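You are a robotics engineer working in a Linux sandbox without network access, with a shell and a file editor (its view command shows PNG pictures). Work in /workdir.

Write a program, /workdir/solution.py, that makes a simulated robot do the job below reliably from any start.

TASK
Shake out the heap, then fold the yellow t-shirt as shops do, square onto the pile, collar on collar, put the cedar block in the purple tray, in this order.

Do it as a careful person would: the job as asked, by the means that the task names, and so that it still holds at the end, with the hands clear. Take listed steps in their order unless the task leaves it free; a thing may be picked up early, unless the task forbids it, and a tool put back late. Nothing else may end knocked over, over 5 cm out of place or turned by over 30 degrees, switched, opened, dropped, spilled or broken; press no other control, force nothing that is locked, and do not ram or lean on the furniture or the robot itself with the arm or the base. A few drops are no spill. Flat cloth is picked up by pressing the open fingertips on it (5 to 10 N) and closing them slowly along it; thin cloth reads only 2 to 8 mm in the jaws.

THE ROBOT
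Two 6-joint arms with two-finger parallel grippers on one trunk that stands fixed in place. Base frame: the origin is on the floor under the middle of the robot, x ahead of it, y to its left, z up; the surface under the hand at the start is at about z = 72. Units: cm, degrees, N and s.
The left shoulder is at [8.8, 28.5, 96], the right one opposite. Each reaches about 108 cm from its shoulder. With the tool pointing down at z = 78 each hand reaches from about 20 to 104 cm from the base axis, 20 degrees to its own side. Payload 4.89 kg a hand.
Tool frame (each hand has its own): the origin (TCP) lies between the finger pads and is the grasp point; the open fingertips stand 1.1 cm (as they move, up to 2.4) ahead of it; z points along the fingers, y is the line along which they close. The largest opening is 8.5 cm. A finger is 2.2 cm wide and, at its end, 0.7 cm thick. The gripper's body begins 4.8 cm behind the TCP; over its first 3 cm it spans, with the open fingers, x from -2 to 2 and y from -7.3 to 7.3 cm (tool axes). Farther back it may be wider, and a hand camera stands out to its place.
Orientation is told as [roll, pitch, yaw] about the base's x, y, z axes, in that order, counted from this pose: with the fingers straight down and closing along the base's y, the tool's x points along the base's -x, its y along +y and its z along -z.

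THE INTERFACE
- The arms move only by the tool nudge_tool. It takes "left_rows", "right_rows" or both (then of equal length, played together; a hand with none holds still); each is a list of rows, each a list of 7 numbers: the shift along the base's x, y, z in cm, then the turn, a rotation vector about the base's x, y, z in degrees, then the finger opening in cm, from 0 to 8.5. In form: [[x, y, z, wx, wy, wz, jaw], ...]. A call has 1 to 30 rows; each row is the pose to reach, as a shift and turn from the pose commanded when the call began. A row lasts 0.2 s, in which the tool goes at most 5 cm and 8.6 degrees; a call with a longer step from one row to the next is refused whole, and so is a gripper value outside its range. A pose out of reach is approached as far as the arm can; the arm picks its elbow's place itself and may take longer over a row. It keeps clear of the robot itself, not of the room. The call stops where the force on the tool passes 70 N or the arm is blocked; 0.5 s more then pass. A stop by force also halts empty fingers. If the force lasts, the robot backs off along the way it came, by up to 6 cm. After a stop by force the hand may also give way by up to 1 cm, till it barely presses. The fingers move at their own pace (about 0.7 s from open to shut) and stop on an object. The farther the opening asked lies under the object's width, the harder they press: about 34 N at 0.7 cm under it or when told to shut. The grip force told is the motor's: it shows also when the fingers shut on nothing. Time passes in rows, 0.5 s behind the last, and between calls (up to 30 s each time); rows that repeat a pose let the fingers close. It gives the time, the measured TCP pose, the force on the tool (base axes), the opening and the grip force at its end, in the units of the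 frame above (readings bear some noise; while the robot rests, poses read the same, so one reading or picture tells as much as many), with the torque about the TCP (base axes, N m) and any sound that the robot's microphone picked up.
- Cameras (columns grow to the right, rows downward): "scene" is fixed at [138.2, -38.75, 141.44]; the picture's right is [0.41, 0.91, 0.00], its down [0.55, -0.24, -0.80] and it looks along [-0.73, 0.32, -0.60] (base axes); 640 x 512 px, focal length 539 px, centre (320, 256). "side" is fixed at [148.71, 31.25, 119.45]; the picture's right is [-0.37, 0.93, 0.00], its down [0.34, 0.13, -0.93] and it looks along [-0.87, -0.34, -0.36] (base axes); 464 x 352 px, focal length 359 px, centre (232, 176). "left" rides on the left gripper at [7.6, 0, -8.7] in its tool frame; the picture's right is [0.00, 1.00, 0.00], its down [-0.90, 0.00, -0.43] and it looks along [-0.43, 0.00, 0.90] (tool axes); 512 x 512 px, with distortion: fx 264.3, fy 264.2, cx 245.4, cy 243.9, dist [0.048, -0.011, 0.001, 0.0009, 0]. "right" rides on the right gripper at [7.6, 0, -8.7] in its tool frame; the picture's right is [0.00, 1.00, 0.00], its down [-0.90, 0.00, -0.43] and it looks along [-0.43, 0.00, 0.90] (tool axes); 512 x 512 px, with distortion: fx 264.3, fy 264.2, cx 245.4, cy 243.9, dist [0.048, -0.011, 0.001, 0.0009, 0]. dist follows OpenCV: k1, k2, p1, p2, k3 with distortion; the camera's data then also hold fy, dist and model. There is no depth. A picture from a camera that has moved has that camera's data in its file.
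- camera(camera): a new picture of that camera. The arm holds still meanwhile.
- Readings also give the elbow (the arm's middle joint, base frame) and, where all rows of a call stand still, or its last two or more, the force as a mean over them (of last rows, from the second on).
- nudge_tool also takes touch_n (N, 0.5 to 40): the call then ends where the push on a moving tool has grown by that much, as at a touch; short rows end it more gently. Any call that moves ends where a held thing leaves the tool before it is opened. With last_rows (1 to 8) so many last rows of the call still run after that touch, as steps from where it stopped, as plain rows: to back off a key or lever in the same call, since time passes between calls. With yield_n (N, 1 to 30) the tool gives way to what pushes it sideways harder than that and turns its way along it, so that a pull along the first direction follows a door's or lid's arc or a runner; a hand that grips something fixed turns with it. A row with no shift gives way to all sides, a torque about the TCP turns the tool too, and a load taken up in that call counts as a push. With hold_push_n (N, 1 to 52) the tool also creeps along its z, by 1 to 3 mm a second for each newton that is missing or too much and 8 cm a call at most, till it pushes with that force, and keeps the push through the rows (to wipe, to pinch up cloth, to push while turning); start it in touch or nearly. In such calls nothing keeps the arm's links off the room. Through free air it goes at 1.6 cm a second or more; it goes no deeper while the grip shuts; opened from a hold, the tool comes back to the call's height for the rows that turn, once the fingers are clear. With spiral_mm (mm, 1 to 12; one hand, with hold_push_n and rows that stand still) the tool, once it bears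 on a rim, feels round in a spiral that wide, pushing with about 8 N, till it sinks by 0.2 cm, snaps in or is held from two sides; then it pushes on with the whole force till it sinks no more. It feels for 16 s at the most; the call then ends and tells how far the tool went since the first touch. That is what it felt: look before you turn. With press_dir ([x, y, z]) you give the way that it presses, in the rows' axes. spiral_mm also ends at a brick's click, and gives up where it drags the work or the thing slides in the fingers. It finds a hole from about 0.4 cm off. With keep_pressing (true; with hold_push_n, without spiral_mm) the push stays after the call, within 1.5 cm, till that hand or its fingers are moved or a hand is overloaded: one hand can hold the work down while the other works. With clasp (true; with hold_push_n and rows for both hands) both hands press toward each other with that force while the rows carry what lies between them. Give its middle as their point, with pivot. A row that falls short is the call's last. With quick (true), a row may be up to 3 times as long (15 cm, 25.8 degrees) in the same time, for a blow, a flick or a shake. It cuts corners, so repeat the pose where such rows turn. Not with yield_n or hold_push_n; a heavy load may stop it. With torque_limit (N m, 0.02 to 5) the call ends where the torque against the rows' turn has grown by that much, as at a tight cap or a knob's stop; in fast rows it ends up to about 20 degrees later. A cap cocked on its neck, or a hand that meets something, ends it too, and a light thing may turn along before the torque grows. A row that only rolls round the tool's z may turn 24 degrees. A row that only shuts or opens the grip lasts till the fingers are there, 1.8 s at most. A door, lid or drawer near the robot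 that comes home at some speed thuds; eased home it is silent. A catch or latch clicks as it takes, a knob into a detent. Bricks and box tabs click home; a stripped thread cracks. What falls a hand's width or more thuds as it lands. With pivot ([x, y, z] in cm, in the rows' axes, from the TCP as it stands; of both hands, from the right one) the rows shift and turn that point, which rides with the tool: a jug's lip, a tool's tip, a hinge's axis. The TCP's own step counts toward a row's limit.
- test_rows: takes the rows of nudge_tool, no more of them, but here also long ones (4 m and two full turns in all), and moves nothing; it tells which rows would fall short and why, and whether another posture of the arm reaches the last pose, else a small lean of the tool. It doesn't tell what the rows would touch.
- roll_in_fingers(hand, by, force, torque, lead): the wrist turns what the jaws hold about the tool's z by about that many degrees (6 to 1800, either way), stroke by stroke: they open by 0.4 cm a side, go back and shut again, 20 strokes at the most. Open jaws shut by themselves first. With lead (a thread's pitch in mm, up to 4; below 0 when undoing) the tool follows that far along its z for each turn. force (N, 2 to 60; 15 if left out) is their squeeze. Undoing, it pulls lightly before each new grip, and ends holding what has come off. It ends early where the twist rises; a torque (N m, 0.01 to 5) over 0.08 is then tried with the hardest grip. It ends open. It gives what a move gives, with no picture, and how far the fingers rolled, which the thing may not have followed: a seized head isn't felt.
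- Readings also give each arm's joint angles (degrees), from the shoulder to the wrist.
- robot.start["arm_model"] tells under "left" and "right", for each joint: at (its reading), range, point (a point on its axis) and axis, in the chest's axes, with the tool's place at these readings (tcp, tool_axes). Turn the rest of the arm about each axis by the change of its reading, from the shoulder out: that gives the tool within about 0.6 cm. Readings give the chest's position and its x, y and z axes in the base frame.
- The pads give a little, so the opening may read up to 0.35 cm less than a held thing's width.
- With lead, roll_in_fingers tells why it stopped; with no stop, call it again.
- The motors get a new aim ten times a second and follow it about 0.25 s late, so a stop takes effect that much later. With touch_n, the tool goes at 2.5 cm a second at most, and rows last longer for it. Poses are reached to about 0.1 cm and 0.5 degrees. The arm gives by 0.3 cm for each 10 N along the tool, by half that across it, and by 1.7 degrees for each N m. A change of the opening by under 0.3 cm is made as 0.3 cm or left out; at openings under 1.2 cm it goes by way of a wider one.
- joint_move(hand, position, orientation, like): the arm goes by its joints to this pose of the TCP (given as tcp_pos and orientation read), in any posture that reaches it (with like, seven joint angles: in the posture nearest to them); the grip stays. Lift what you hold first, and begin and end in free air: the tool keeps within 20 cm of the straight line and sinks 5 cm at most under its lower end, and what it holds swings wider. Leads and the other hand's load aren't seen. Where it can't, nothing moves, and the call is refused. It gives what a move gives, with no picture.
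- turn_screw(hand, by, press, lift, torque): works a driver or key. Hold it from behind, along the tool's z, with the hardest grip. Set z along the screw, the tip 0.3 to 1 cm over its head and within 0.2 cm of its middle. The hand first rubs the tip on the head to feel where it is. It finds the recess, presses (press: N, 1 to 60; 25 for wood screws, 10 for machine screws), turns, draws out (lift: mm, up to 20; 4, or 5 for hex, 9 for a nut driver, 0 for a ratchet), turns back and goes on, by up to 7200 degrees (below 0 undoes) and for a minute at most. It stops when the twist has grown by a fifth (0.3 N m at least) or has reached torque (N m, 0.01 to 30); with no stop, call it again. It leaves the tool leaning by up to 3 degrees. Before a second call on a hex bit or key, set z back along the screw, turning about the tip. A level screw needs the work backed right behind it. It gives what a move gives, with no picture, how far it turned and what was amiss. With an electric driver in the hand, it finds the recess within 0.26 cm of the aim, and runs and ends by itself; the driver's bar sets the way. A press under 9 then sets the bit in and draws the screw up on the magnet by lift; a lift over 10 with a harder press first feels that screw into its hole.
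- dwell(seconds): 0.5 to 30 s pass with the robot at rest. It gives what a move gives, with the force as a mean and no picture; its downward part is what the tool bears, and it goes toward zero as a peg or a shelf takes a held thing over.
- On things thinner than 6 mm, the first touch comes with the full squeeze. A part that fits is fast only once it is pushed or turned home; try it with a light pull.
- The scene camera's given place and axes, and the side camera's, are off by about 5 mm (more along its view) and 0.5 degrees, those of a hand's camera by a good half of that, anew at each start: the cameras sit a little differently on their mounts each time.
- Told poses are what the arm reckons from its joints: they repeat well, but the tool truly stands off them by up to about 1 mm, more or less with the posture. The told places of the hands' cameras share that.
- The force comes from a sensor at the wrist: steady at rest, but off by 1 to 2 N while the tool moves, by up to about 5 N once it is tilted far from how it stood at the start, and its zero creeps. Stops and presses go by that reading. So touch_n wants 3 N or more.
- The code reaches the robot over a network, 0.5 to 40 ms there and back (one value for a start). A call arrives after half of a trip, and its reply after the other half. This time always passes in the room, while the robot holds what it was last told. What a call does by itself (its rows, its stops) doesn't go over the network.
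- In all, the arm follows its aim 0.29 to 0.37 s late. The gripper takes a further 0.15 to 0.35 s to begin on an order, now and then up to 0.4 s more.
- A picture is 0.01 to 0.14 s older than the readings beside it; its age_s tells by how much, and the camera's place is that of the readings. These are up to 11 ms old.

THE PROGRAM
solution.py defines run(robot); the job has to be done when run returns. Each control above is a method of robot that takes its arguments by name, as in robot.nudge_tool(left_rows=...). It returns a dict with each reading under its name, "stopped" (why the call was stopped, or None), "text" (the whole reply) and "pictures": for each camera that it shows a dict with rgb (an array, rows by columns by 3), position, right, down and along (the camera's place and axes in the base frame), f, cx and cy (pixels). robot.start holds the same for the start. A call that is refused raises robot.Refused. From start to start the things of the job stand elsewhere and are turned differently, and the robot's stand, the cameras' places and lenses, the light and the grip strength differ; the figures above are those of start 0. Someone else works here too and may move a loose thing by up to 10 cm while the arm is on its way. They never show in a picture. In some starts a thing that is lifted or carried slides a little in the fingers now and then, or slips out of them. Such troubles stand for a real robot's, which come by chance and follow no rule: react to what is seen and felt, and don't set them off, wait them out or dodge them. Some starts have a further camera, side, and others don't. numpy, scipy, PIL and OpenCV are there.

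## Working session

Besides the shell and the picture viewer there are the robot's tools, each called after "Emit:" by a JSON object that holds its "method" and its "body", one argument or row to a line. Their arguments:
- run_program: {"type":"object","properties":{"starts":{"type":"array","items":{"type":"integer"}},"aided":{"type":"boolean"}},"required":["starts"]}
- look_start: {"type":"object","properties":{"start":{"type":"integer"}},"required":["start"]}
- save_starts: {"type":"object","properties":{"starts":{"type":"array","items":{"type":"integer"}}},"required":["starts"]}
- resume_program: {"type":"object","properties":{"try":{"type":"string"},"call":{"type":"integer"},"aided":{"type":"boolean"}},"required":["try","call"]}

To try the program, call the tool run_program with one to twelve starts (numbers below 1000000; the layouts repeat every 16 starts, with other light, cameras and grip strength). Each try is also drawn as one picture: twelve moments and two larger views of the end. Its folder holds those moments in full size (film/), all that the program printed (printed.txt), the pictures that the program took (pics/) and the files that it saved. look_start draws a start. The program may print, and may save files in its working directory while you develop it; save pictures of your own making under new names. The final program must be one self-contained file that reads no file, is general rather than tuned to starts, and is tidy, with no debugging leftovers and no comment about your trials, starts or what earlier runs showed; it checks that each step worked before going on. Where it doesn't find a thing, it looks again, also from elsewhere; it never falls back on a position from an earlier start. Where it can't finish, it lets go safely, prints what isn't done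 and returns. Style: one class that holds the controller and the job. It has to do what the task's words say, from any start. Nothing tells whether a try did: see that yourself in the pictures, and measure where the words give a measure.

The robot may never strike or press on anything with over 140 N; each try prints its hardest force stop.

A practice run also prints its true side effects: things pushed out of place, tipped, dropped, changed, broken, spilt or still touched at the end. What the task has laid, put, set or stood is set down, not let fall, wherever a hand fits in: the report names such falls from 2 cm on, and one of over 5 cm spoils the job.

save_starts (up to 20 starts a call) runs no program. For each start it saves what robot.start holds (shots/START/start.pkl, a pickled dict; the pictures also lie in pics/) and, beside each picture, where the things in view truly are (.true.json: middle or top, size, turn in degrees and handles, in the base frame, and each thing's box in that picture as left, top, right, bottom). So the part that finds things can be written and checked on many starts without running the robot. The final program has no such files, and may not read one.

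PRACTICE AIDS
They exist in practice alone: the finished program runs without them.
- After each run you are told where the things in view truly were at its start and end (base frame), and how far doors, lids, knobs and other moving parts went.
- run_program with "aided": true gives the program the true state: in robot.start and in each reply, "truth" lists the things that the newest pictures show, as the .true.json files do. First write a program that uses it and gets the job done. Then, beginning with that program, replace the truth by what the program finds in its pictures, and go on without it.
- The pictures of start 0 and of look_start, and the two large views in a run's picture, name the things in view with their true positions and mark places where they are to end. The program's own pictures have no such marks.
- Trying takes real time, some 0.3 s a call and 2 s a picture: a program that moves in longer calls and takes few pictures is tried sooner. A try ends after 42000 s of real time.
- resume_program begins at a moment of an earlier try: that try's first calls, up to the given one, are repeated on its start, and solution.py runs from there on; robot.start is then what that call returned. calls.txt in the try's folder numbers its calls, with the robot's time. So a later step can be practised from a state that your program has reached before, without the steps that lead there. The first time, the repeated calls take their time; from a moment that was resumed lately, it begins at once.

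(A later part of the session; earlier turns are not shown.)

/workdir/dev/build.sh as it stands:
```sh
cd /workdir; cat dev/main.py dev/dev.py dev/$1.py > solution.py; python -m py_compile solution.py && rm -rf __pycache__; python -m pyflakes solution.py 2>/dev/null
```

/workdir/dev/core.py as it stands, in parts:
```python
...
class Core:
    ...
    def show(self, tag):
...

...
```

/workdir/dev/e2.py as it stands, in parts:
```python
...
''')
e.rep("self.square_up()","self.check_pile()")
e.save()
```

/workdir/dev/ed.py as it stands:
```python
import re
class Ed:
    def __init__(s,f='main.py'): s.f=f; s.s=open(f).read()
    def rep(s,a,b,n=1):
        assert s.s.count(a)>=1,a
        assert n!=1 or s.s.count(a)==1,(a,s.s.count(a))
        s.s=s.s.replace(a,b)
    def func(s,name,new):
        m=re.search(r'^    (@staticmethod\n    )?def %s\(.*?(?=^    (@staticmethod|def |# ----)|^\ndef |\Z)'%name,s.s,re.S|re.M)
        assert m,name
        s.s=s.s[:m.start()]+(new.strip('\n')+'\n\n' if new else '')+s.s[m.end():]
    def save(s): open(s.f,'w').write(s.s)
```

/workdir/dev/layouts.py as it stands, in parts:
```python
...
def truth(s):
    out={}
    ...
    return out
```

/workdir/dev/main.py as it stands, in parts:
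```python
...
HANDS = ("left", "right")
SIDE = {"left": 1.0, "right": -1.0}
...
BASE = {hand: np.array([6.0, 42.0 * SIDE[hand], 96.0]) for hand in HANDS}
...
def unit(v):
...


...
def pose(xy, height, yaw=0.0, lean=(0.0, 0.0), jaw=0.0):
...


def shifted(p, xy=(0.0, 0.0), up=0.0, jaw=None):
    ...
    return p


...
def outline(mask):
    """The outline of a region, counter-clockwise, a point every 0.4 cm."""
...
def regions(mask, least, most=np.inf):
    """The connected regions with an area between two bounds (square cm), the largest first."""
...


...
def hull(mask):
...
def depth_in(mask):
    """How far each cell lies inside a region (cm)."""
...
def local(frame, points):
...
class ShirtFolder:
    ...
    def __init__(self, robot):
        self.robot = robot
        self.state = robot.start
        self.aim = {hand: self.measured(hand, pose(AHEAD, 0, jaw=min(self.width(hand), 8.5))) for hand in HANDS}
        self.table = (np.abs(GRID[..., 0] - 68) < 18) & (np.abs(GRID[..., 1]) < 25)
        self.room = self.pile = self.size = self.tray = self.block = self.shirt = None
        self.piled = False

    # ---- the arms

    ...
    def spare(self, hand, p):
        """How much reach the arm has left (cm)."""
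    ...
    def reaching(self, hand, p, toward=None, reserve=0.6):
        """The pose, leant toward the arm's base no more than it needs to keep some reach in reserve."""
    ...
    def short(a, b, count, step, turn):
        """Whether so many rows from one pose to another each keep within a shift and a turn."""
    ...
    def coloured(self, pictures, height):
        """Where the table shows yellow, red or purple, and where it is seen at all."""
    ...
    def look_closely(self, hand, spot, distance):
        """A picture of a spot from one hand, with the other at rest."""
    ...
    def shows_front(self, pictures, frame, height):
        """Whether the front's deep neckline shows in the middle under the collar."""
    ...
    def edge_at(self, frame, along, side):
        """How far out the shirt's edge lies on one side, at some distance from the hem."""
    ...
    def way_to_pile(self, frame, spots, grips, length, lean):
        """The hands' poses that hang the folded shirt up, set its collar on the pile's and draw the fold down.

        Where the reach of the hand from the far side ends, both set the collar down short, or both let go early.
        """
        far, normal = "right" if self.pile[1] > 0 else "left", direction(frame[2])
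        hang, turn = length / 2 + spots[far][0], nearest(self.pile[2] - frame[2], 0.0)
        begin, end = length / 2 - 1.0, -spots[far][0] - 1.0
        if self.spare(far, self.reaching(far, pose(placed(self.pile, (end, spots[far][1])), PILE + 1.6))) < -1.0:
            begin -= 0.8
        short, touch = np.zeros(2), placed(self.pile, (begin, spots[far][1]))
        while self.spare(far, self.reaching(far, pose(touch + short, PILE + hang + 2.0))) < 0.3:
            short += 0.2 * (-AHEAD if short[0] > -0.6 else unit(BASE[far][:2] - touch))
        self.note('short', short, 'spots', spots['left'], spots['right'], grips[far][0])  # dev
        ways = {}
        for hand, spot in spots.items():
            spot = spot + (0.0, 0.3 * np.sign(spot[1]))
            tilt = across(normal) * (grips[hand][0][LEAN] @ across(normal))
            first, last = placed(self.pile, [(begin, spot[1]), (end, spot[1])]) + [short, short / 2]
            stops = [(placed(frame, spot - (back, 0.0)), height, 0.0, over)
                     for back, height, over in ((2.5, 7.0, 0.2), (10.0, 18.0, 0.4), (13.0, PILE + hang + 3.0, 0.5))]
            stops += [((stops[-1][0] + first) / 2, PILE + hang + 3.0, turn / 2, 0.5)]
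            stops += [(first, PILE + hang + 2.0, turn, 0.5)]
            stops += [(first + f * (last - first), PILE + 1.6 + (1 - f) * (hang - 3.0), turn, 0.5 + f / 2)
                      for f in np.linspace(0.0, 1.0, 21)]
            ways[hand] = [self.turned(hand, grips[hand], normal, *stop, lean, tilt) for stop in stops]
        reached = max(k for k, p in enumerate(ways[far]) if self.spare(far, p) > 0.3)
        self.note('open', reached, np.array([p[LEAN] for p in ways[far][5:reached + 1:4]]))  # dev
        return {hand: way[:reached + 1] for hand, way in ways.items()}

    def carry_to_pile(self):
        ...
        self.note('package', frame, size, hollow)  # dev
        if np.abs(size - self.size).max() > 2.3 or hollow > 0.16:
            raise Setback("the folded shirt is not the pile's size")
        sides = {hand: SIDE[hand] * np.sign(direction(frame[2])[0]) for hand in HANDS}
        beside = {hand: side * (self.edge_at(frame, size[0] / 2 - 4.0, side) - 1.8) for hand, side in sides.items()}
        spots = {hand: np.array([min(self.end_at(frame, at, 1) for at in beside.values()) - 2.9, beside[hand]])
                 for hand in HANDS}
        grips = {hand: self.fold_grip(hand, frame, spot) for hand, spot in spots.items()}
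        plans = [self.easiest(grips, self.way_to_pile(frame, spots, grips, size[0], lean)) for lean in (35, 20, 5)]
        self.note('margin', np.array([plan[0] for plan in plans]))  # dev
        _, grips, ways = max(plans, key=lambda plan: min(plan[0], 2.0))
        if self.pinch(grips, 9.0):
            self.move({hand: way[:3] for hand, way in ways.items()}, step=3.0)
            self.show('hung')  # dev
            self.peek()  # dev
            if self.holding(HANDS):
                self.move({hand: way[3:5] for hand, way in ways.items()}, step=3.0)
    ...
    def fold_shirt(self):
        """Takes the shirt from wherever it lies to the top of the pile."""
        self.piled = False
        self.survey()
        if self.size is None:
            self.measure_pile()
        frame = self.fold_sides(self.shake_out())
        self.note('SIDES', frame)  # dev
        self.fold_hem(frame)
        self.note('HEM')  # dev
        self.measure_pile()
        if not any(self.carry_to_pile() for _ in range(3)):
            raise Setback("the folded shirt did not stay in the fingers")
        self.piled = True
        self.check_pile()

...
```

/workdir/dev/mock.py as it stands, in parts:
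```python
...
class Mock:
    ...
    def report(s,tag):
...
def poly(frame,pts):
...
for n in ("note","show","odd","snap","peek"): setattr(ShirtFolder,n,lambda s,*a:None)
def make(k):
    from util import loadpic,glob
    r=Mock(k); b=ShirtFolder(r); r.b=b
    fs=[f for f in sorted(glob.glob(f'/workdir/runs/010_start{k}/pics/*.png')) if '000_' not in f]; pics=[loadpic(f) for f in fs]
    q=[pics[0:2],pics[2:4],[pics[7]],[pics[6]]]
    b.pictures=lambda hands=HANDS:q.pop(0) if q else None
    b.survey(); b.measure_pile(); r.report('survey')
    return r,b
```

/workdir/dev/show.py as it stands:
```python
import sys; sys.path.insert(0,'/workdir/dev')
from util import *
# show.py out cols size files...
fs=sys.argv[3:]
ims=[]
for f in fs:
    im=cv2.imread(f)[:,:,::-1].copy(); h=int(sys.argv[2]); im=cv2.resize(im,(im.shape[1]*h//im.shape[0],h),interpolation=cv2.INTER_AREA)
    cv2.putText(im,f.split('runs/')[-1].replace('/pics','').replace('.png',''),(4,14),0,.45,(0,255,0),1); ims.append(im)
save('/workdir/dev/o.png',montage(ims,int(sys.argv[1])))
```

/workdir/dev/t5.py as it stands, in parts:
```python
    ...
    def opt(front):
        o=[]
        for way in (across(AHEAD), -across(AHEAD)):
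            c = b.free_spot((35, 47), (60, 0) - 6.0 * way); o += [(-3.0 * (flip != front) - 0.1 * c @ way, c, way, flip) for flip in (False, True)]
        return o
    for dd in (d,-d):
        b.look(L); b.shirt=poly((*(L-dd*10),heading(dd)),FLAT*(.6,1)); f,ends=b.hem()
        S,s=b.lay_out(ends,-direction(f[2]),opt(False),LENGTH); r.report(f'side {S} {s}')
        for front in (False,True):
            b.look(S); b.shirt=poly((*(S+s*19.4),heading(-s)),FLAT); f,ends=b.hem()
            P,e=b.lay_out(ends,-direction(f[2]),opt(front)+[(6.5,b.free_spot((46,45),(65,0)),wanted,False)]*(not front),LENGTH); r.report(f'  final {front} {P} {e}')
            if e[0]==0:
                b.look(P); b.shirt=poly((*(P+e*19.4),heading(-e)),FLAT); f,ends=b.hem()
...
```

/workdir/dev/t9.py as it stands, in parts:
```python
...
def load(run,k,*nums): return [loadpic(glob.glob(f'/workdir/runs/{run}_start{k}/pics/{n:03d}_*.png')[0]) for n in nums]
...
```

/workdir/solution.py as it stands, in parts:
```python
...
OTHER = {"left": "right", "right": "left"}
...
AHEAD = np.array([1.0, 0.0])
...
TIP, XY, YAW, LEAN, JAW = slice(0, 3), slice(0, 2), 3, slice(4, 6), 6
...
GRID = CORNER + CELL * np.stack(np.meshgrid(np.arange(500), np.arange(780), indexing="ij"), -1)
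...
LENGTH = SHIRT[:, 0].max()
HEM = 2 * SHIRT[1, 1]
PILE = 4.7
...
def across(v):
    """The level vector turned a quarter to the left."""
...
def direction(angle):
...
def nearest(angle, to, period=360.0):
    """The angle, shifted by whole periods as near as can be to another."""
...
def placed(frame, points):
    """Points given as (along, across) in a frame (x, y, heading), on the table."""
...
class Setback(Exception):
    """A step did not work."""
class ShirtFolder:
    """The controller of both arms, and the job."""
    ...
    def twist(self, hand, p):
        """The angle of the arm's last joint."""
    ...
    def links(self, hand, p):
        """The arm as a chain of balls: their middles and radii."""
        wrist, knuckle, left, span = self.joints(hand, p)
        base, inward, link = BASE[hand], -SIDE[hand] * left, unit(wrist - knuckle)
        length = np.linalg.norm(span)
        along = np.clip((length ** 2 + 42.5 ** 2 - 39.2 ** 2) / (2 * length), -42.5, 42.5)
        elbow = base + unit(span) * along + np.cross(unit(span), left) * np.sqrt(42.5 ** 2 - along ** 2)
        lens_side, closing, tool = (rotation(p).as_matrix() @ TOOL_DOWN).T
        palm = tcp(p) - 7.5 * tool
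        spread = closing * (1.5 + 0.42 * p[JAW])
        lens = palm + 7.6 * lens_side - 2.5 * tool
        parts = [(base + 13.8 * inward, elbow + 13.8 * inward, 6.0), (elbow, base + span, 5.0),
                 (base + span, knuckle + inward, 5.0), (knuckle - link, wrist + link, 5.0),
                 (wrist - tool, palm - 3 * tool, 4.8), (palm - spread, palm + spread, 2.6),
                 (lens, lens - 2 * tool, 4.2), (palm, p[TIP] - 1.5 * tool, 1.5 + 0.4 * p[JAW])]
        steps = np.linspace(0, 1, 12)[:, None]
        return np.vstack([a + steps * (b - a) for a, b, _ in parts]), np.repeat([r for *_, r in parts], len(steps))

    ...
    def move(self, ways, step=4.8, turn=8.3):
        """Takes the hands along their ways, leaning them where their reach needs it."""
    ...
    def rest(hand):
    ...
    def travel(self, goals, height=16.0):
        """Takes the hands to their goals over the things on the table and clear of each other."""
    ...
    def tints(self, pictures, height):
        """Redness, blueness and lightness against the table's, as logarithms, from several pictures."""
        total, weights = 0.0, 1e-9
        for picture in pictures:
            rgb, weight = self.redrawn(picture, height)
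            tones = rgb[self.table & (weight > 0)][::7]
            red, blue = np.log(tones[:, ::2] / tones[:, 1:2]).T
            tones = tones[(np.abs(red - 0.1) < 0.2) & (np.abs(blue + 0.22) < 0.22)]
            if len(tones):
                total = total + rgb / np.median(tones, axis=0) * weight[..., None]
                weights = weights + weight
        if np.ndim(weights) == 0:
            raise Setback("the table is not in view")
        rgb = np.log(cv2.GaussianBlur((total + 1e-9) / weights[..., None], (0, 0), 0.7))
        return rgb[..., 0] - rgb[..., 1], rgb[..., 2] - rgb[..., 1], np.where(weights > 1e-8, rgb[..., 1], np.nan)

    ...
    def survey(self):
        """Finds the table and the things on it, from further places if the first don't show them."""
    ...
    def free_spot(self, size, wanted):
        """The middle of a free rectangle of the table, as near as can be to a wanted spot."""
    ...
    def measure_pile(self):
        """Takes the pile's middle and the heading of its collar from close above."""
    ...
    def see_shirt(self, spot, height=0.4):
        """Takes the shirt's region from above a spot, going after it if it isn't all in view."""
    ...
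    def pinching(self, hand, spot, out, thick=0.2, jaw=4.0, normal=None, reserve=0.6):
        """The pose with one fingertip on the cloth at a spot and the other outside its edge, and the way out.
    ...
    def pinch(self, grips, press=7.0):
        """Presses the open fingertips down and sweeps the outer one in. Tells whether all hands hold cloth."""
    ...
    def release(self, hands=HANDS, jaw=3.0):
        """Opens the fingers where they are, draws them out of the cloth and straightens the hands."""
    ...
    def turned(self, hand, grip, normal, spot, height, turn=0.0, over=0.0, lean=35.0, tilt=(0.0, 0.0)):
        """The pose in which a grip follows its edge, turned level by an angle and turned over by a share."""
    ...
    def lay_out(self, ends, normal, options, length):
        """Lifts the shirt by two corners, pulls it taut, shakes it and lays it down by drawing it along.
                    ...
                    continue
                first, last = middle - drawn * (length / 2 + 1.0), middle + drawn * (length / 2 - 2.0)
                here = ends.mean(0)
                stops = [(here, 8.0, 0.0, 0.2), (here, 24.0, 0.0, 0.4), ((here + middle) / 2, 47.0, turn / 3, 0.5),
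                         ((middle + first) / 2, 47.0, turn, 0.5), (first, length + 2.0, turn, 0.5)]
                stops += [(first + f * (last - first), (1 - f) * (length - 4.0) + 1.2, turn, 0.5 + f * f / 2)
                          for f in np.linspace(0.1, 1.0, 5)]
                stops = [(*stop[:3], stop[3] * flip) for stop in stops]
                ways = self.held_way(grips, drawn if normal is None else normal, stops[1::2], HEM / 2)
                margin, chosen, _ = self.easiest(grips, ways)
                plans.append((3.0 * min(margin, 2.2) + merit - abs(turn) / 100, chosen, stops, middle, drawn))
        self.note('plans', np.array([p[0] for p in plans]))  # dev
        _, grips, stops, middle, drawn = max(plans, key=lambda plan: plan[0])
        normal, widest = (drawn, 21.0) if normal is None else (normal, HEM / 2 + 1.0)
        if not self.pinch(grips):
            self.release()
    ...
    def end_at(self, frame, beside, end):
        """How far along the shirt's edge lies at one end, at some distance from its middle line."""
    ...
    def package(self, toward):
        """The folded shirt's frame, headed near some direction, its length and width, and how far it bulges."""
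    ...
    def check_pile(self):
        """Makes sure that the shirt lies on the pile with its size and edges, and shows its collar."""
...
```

```bash
cd /workdir/dev && python - <<'E'
from ed import Ed
e=Ed()
e.rep('''            red, blue = np.log(tones[:, ::2] / tones[:, 1:2]).T
            tones = tones[(np.abs(red - 0.1) < 0.2) & (np.abs(blue + 0.22) < 0.22)]
            if len(tones):
''','''            if len(tones):
                hues = np.log(tones[:, ::2] / tones[:, 1:2])
                odd = np.abs(hues - np.median(hues, axis=0)).max(1)
                tones = tones[odd <= odd.min() + 0.15]
''')
e.rep("elbow + 13.8 * inward, 6.0)","elbow + 13.8 * inward, 6.8)")
e.rep("normal, stops[1::2], HEM / 2)","normal, stops[1:], HEM / 2 + 0.5)")
e.rep('''            for way in (across(AHEAD), -across(AHEAD)):
                crosswise = self.free_spot((35, 47), (60, 0) - 6.0 * way)
                options += [(-3.0 * (flip != front) - 0.1 * crosswise @ way, crosswise, way, flip)
                            for flip in (False, True)]
            spot, drawn = self.lay_out(ends, -direction(frame[2]), options, LENGTH)
        raise Setback("the shirt would not lie flat")
''','''            spot, drawn = self.lay_out(ends, -direction(frame[2]), options + self.crosswise(front), LENGTH)
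        raise Setback("the shirt would not lie flat")

    def crosswise(self, turn_over):
        """The options for laying the shirt crosswise, or a little aslant, with more merit if turned over as asked."""
        options = []
        for side, slant in itertools.product((1.0, -1.0), (0.0, 13.0)):
            middle = self.free_spot((35 + 0.6 * slant, 47), (60.0, -6.0 * side))
            options += [(-3.0 * (flip != turn_over) - 0.1 * middle[1] * side - slant / 25, middle,
                         direction(side * (90 + slant)), flip) for flip in (False, True)]
        return options
''')
e.save()
s=open('t5.py').read()
import re
s=re.sub(r"    def opt\(front\):.*?return o\n","    opt=b.crosswise\n",s,flags=re.S).replace("if e[0]==0:","if abs(e[0])<.5:")
open('t5.py','w').write(s)
E
cat > r7.py <<'E'
def carry1(self):
    frame, size, hollow = self.package(direction(self.pile[2]))
    self.note('package', frame, size, hollow)
    hand = "left" if self.pile[1] > 0 else "right"
    normal = direction(frame[2])
    spot = np.array([self.end_at(frame, 0.0, 1) - self.IN, 0.0])
    grip = self.pinching(hand, placed(frame, spot), normal, 0.7, 5.0)
    length = size[0]
    hang, turn = length / 2 + spot[0], nearest(self.pile[2] - frame[2], 0.0)
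    first, last = placed(self.pile, [(length / 2 + self.BEGIN, 0), (-spot[0] + self.END, 0)])
    stops = [(placed(frame, spot - (back, 0.0)), height, 0.0, over)
             for back, height, over in ((2.5, 7.0, 0.2), (10.0, 18.0, 0.4), (13.0, PILE + hang + 3.0, 0.5))]
    stops += [((stops[-1][0] + first) / 2, PILE + hang + 3.0, turn / 2, 0.5), (first, PILE + hang + 2.0, turn, 0.5)]
    stops += [(first + f * (last - first), PILE + 1.6 + (1 - f) * (hang - 3.0), turn, 0.5 + f / 2) for f in np.linspace(0.0, 1.0, 11)]
    way = [self.turned(hand, grip, normal, *stop, self.LEAN) for stop in stops]
    tw = np.array([self.twist(hand, p) for p in [grip[0]] + way])
    d = min((0, 180, -180), key=lambda t: np.abs(tw + t).max()) * np.eye(7)[YAW]
    grip, way = (grip[0] + d, grip[1]), [p + d for p in way]
    self.travel({OTHER[hand]: self.rest(OTHER[hand])})
    if self.pinch({hand: grip}, 9.0):
        self.move({hand: way[:3]}, step=3.0); self.show('hung'); self.peek()
        self.move({hand: way[3:5]}, step=3.0); self.show('over'); self.peek()
        self.move({hand: way[5:]}, step=2.2); self.show('laid'); self.peek()
    self.release([hand], jaw=2.5)
    return True
def run(robot):
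    import traceback, os
    b = ShirtFolder(robot)
    try:
        b.survey(); b.measure_pile(); b.see_shirt(GRID[b.shirt].mean(0), 1.5)
        b.__dict__.update(dict(IN=2.9, BEGIN=-1.0, END=-1.0, LEAN=35), **PAR); b.note('PAR', PAR); carry1(b); b.check_pile()
    except Exception: b.note(traceback.format_exc())
    b.note('END')
E
cat > br.sh <<'E'
cd /workdir; sh dev/build.sh $1; echo "PAR=dict($2)" >> solution.py
E
cat > res.sh <<'E'
cd /workdir; grep -hE "PAR|open|over|laid|on pile|!|Error|Setback|pinched|package" runs/$1_start$2/log.txt | awk '!s[substr($0,14,40)]++' | cut -c1-220; python dev/fin.py $1 320 5 "hung:-1:0,over:-1:0,laid:-1:0,on pile:-1:0,on pile:-1:1" $2; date
E
sh br.sh r7 ""; python t18.py 019 56 60 55
```

```text
56 True [ 28.5 -69. ] [109.2  57.2] True [ 78.  -36.3   0. ]
   [173. 146. 110.] [0.17000000178813934, -0.2800000011920929] 90019
   [208. 113.  66.] [0.6100000143051147, -0.5400000214576721] 102949
   [154. 131.  99.] [0.1599999964237213, -0.2800000011920929] 86007
   [236. 131.  77.] [0.5899999737739563, -0.5299999713897705] 100676
60 True [ 29.5 -65.2] [108.2  52.2] True [ 78.2 -41.3   0. ]
   [195. 174. 139.] [0.10999999940395355, -0.2199999988079071] 85576
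   [250. 153.  98.] [0.49000000953674316, -0.44999998807907104] 99359
   [198. 178. 144.] [0.10999999940395355, -0.20999999344348907] 80374
   [258. 161. 104.] [0.4699999988079071, -0.4399999976158142] 95481
55 True [ 29.2 -72. ] [107.5  51.8] True [ 78.9 -41.    0. ]
   [223. 191. 145.] [0.15000000596046448, -0.2800000011920929] 84792
   [192. 164. 127.] [0.1599999964237213, -0.25999999046325684] 104266
   [232. 201. 155.] [0.14000000059604645, -0.25999999046325684] 78698
   [193. 168. 131.] [0.14000000059604645, -0.25] 99398
```

View /workdir/dev/o.png

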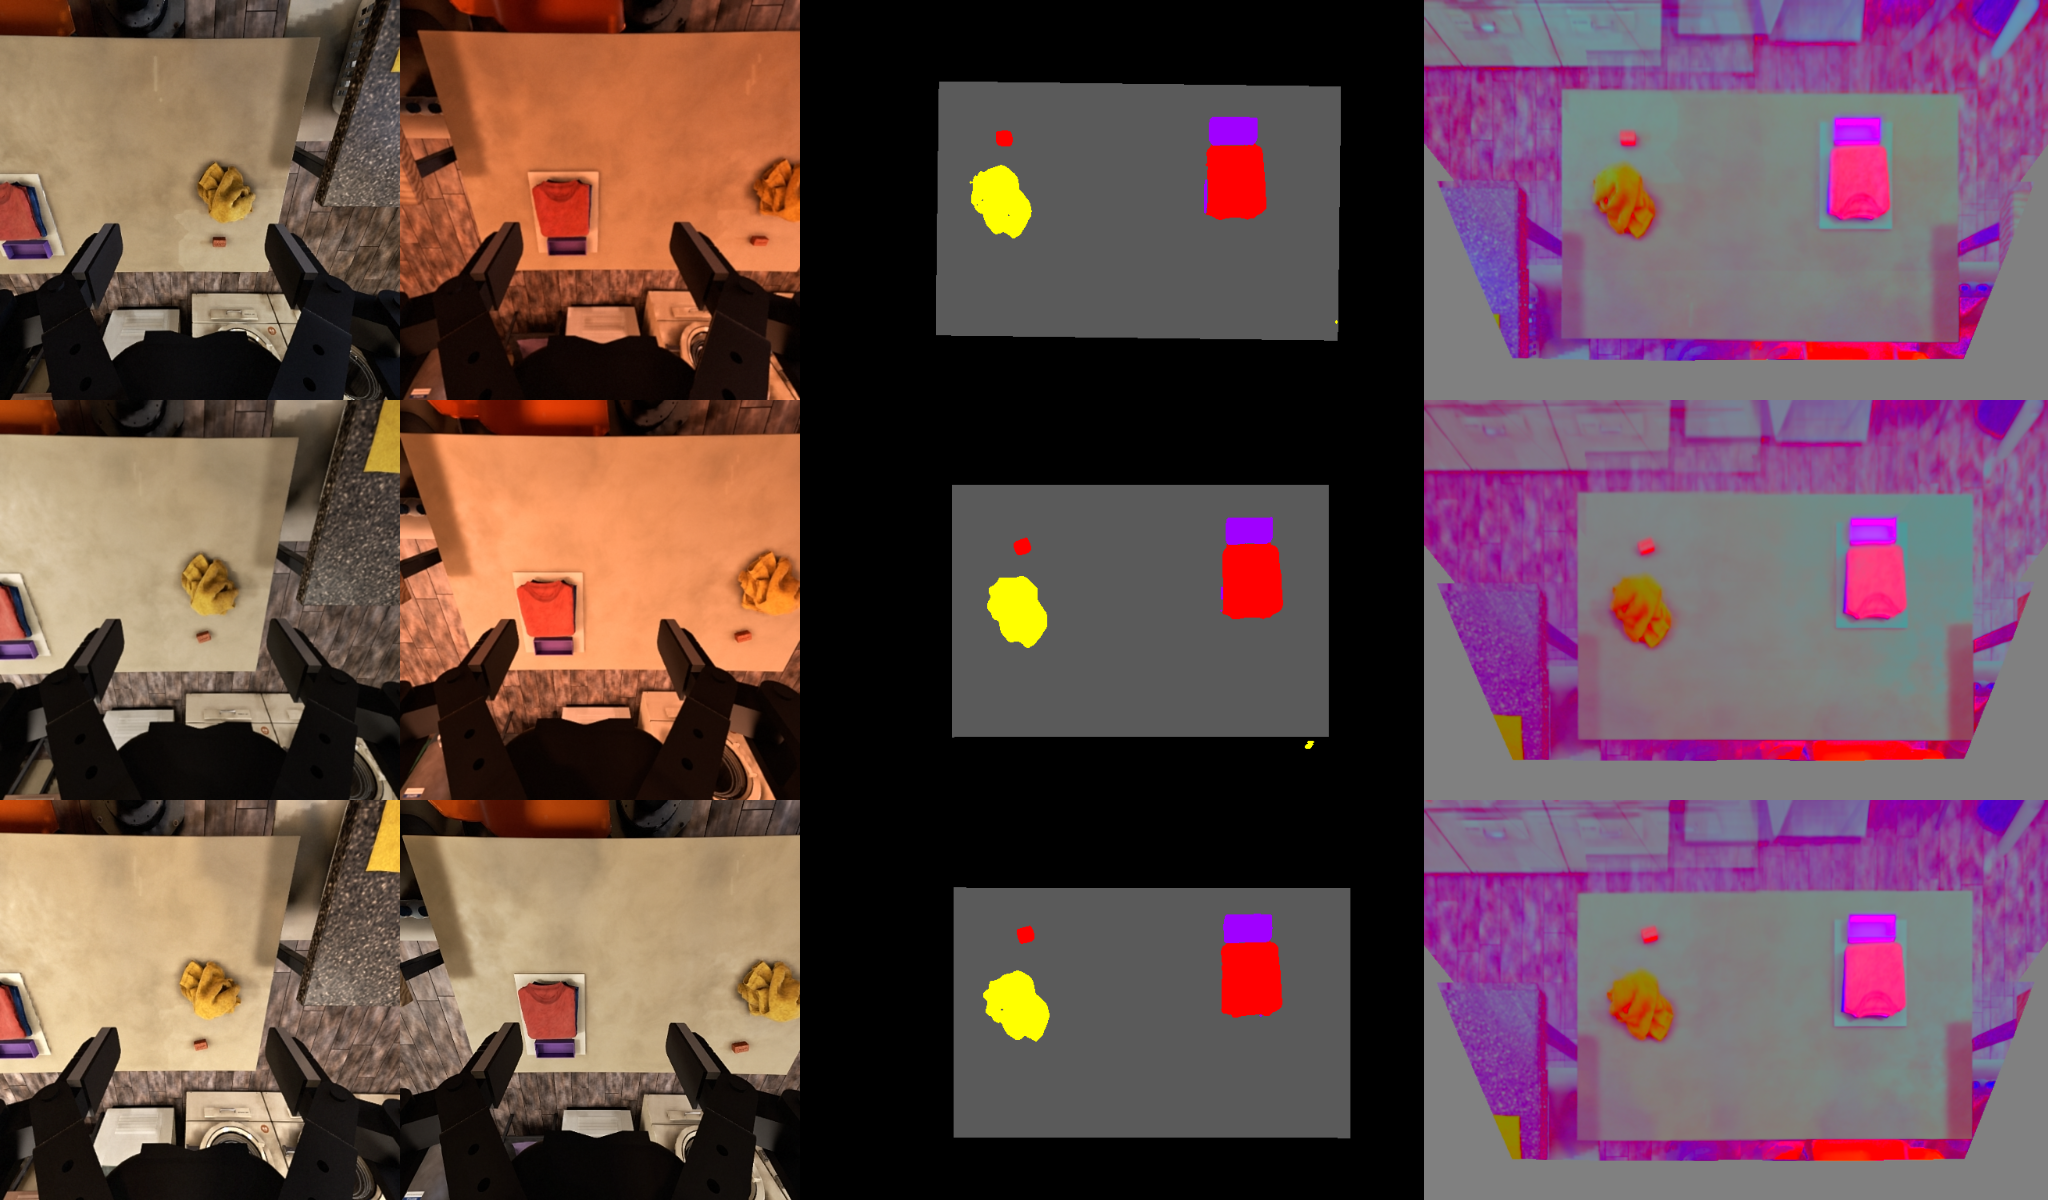

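Emit:
{"method": "resume_program", "body": {
  "try": "015_start105",
  "call": 86
}}

```text
start 105: the program ran to its end; ended at 206 s after 26 calls; force stops 0; side effects: none; picture: runs/023_start105/film.png
truly, at the start (base frame, cm): yellow t-shirt middle [71.4, 32.4, 75.2], its own corners (two of the hem, then the upper outer ends) [[72.7, 40.3, 72.1], [71.9, 33.0, 72.1], [60.8, 29.6, 72.1], [80.1, 36.2, 72.1]], the middle of its top edge [67.5, 24.7, 72.5], 21% lying open; cedar block middle [95.6, 30.4, 73.1], turned 71.0 degrees; purple tray top [98.0, -40.4, 72.6], turned 89.0 degrees; yellow cleaning cloth middle [32.7, 67.7, 88.1], its own corners [[43.1, 75.7, 88.2], [23.4, 76.3, 88.1], [22.7, 60.4, 88.1], [42.3, 59.8, 88.1]], 100% lying open
truly, at the end (base frame, cm): yellow t-shirt middle [80.2, -40.5, 78.6], its own corners (two of the hem, then the upper outer ends) [[78.7, -45.5, 76.9], [74.6, -38.7, 77.8], [78.0, -37.1, 78.6], [68.4, -47.9, 74.1]], the middle of its top edge [74.9, -40.3, 77.4], 25% lying open; cedar block middle [95.6, 30.4, 73.1], turned 71.0 degrees; purple tray top [98.0, -40.4, 72.6], turned 89.0 degrees; yellow cleaning cloth middle [32.7, 67.7, 88.1], its own corners [[43.1, 75.7, 88.2], [23.4, 76.3, 88.1], [22.7, 60.4, 88.1], [42.3, 59.8, 88.1]], 100% lying open; folded red t-shirt middle [80.9, -40.5, 75.7], turned 90.0 degrees; folded blue t-shirt middle [81.4, -39.9, 73.6], turned 87.0 degrees; order board middle [85.2, -40.1, 73.5], turned 89.0 degrees
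```

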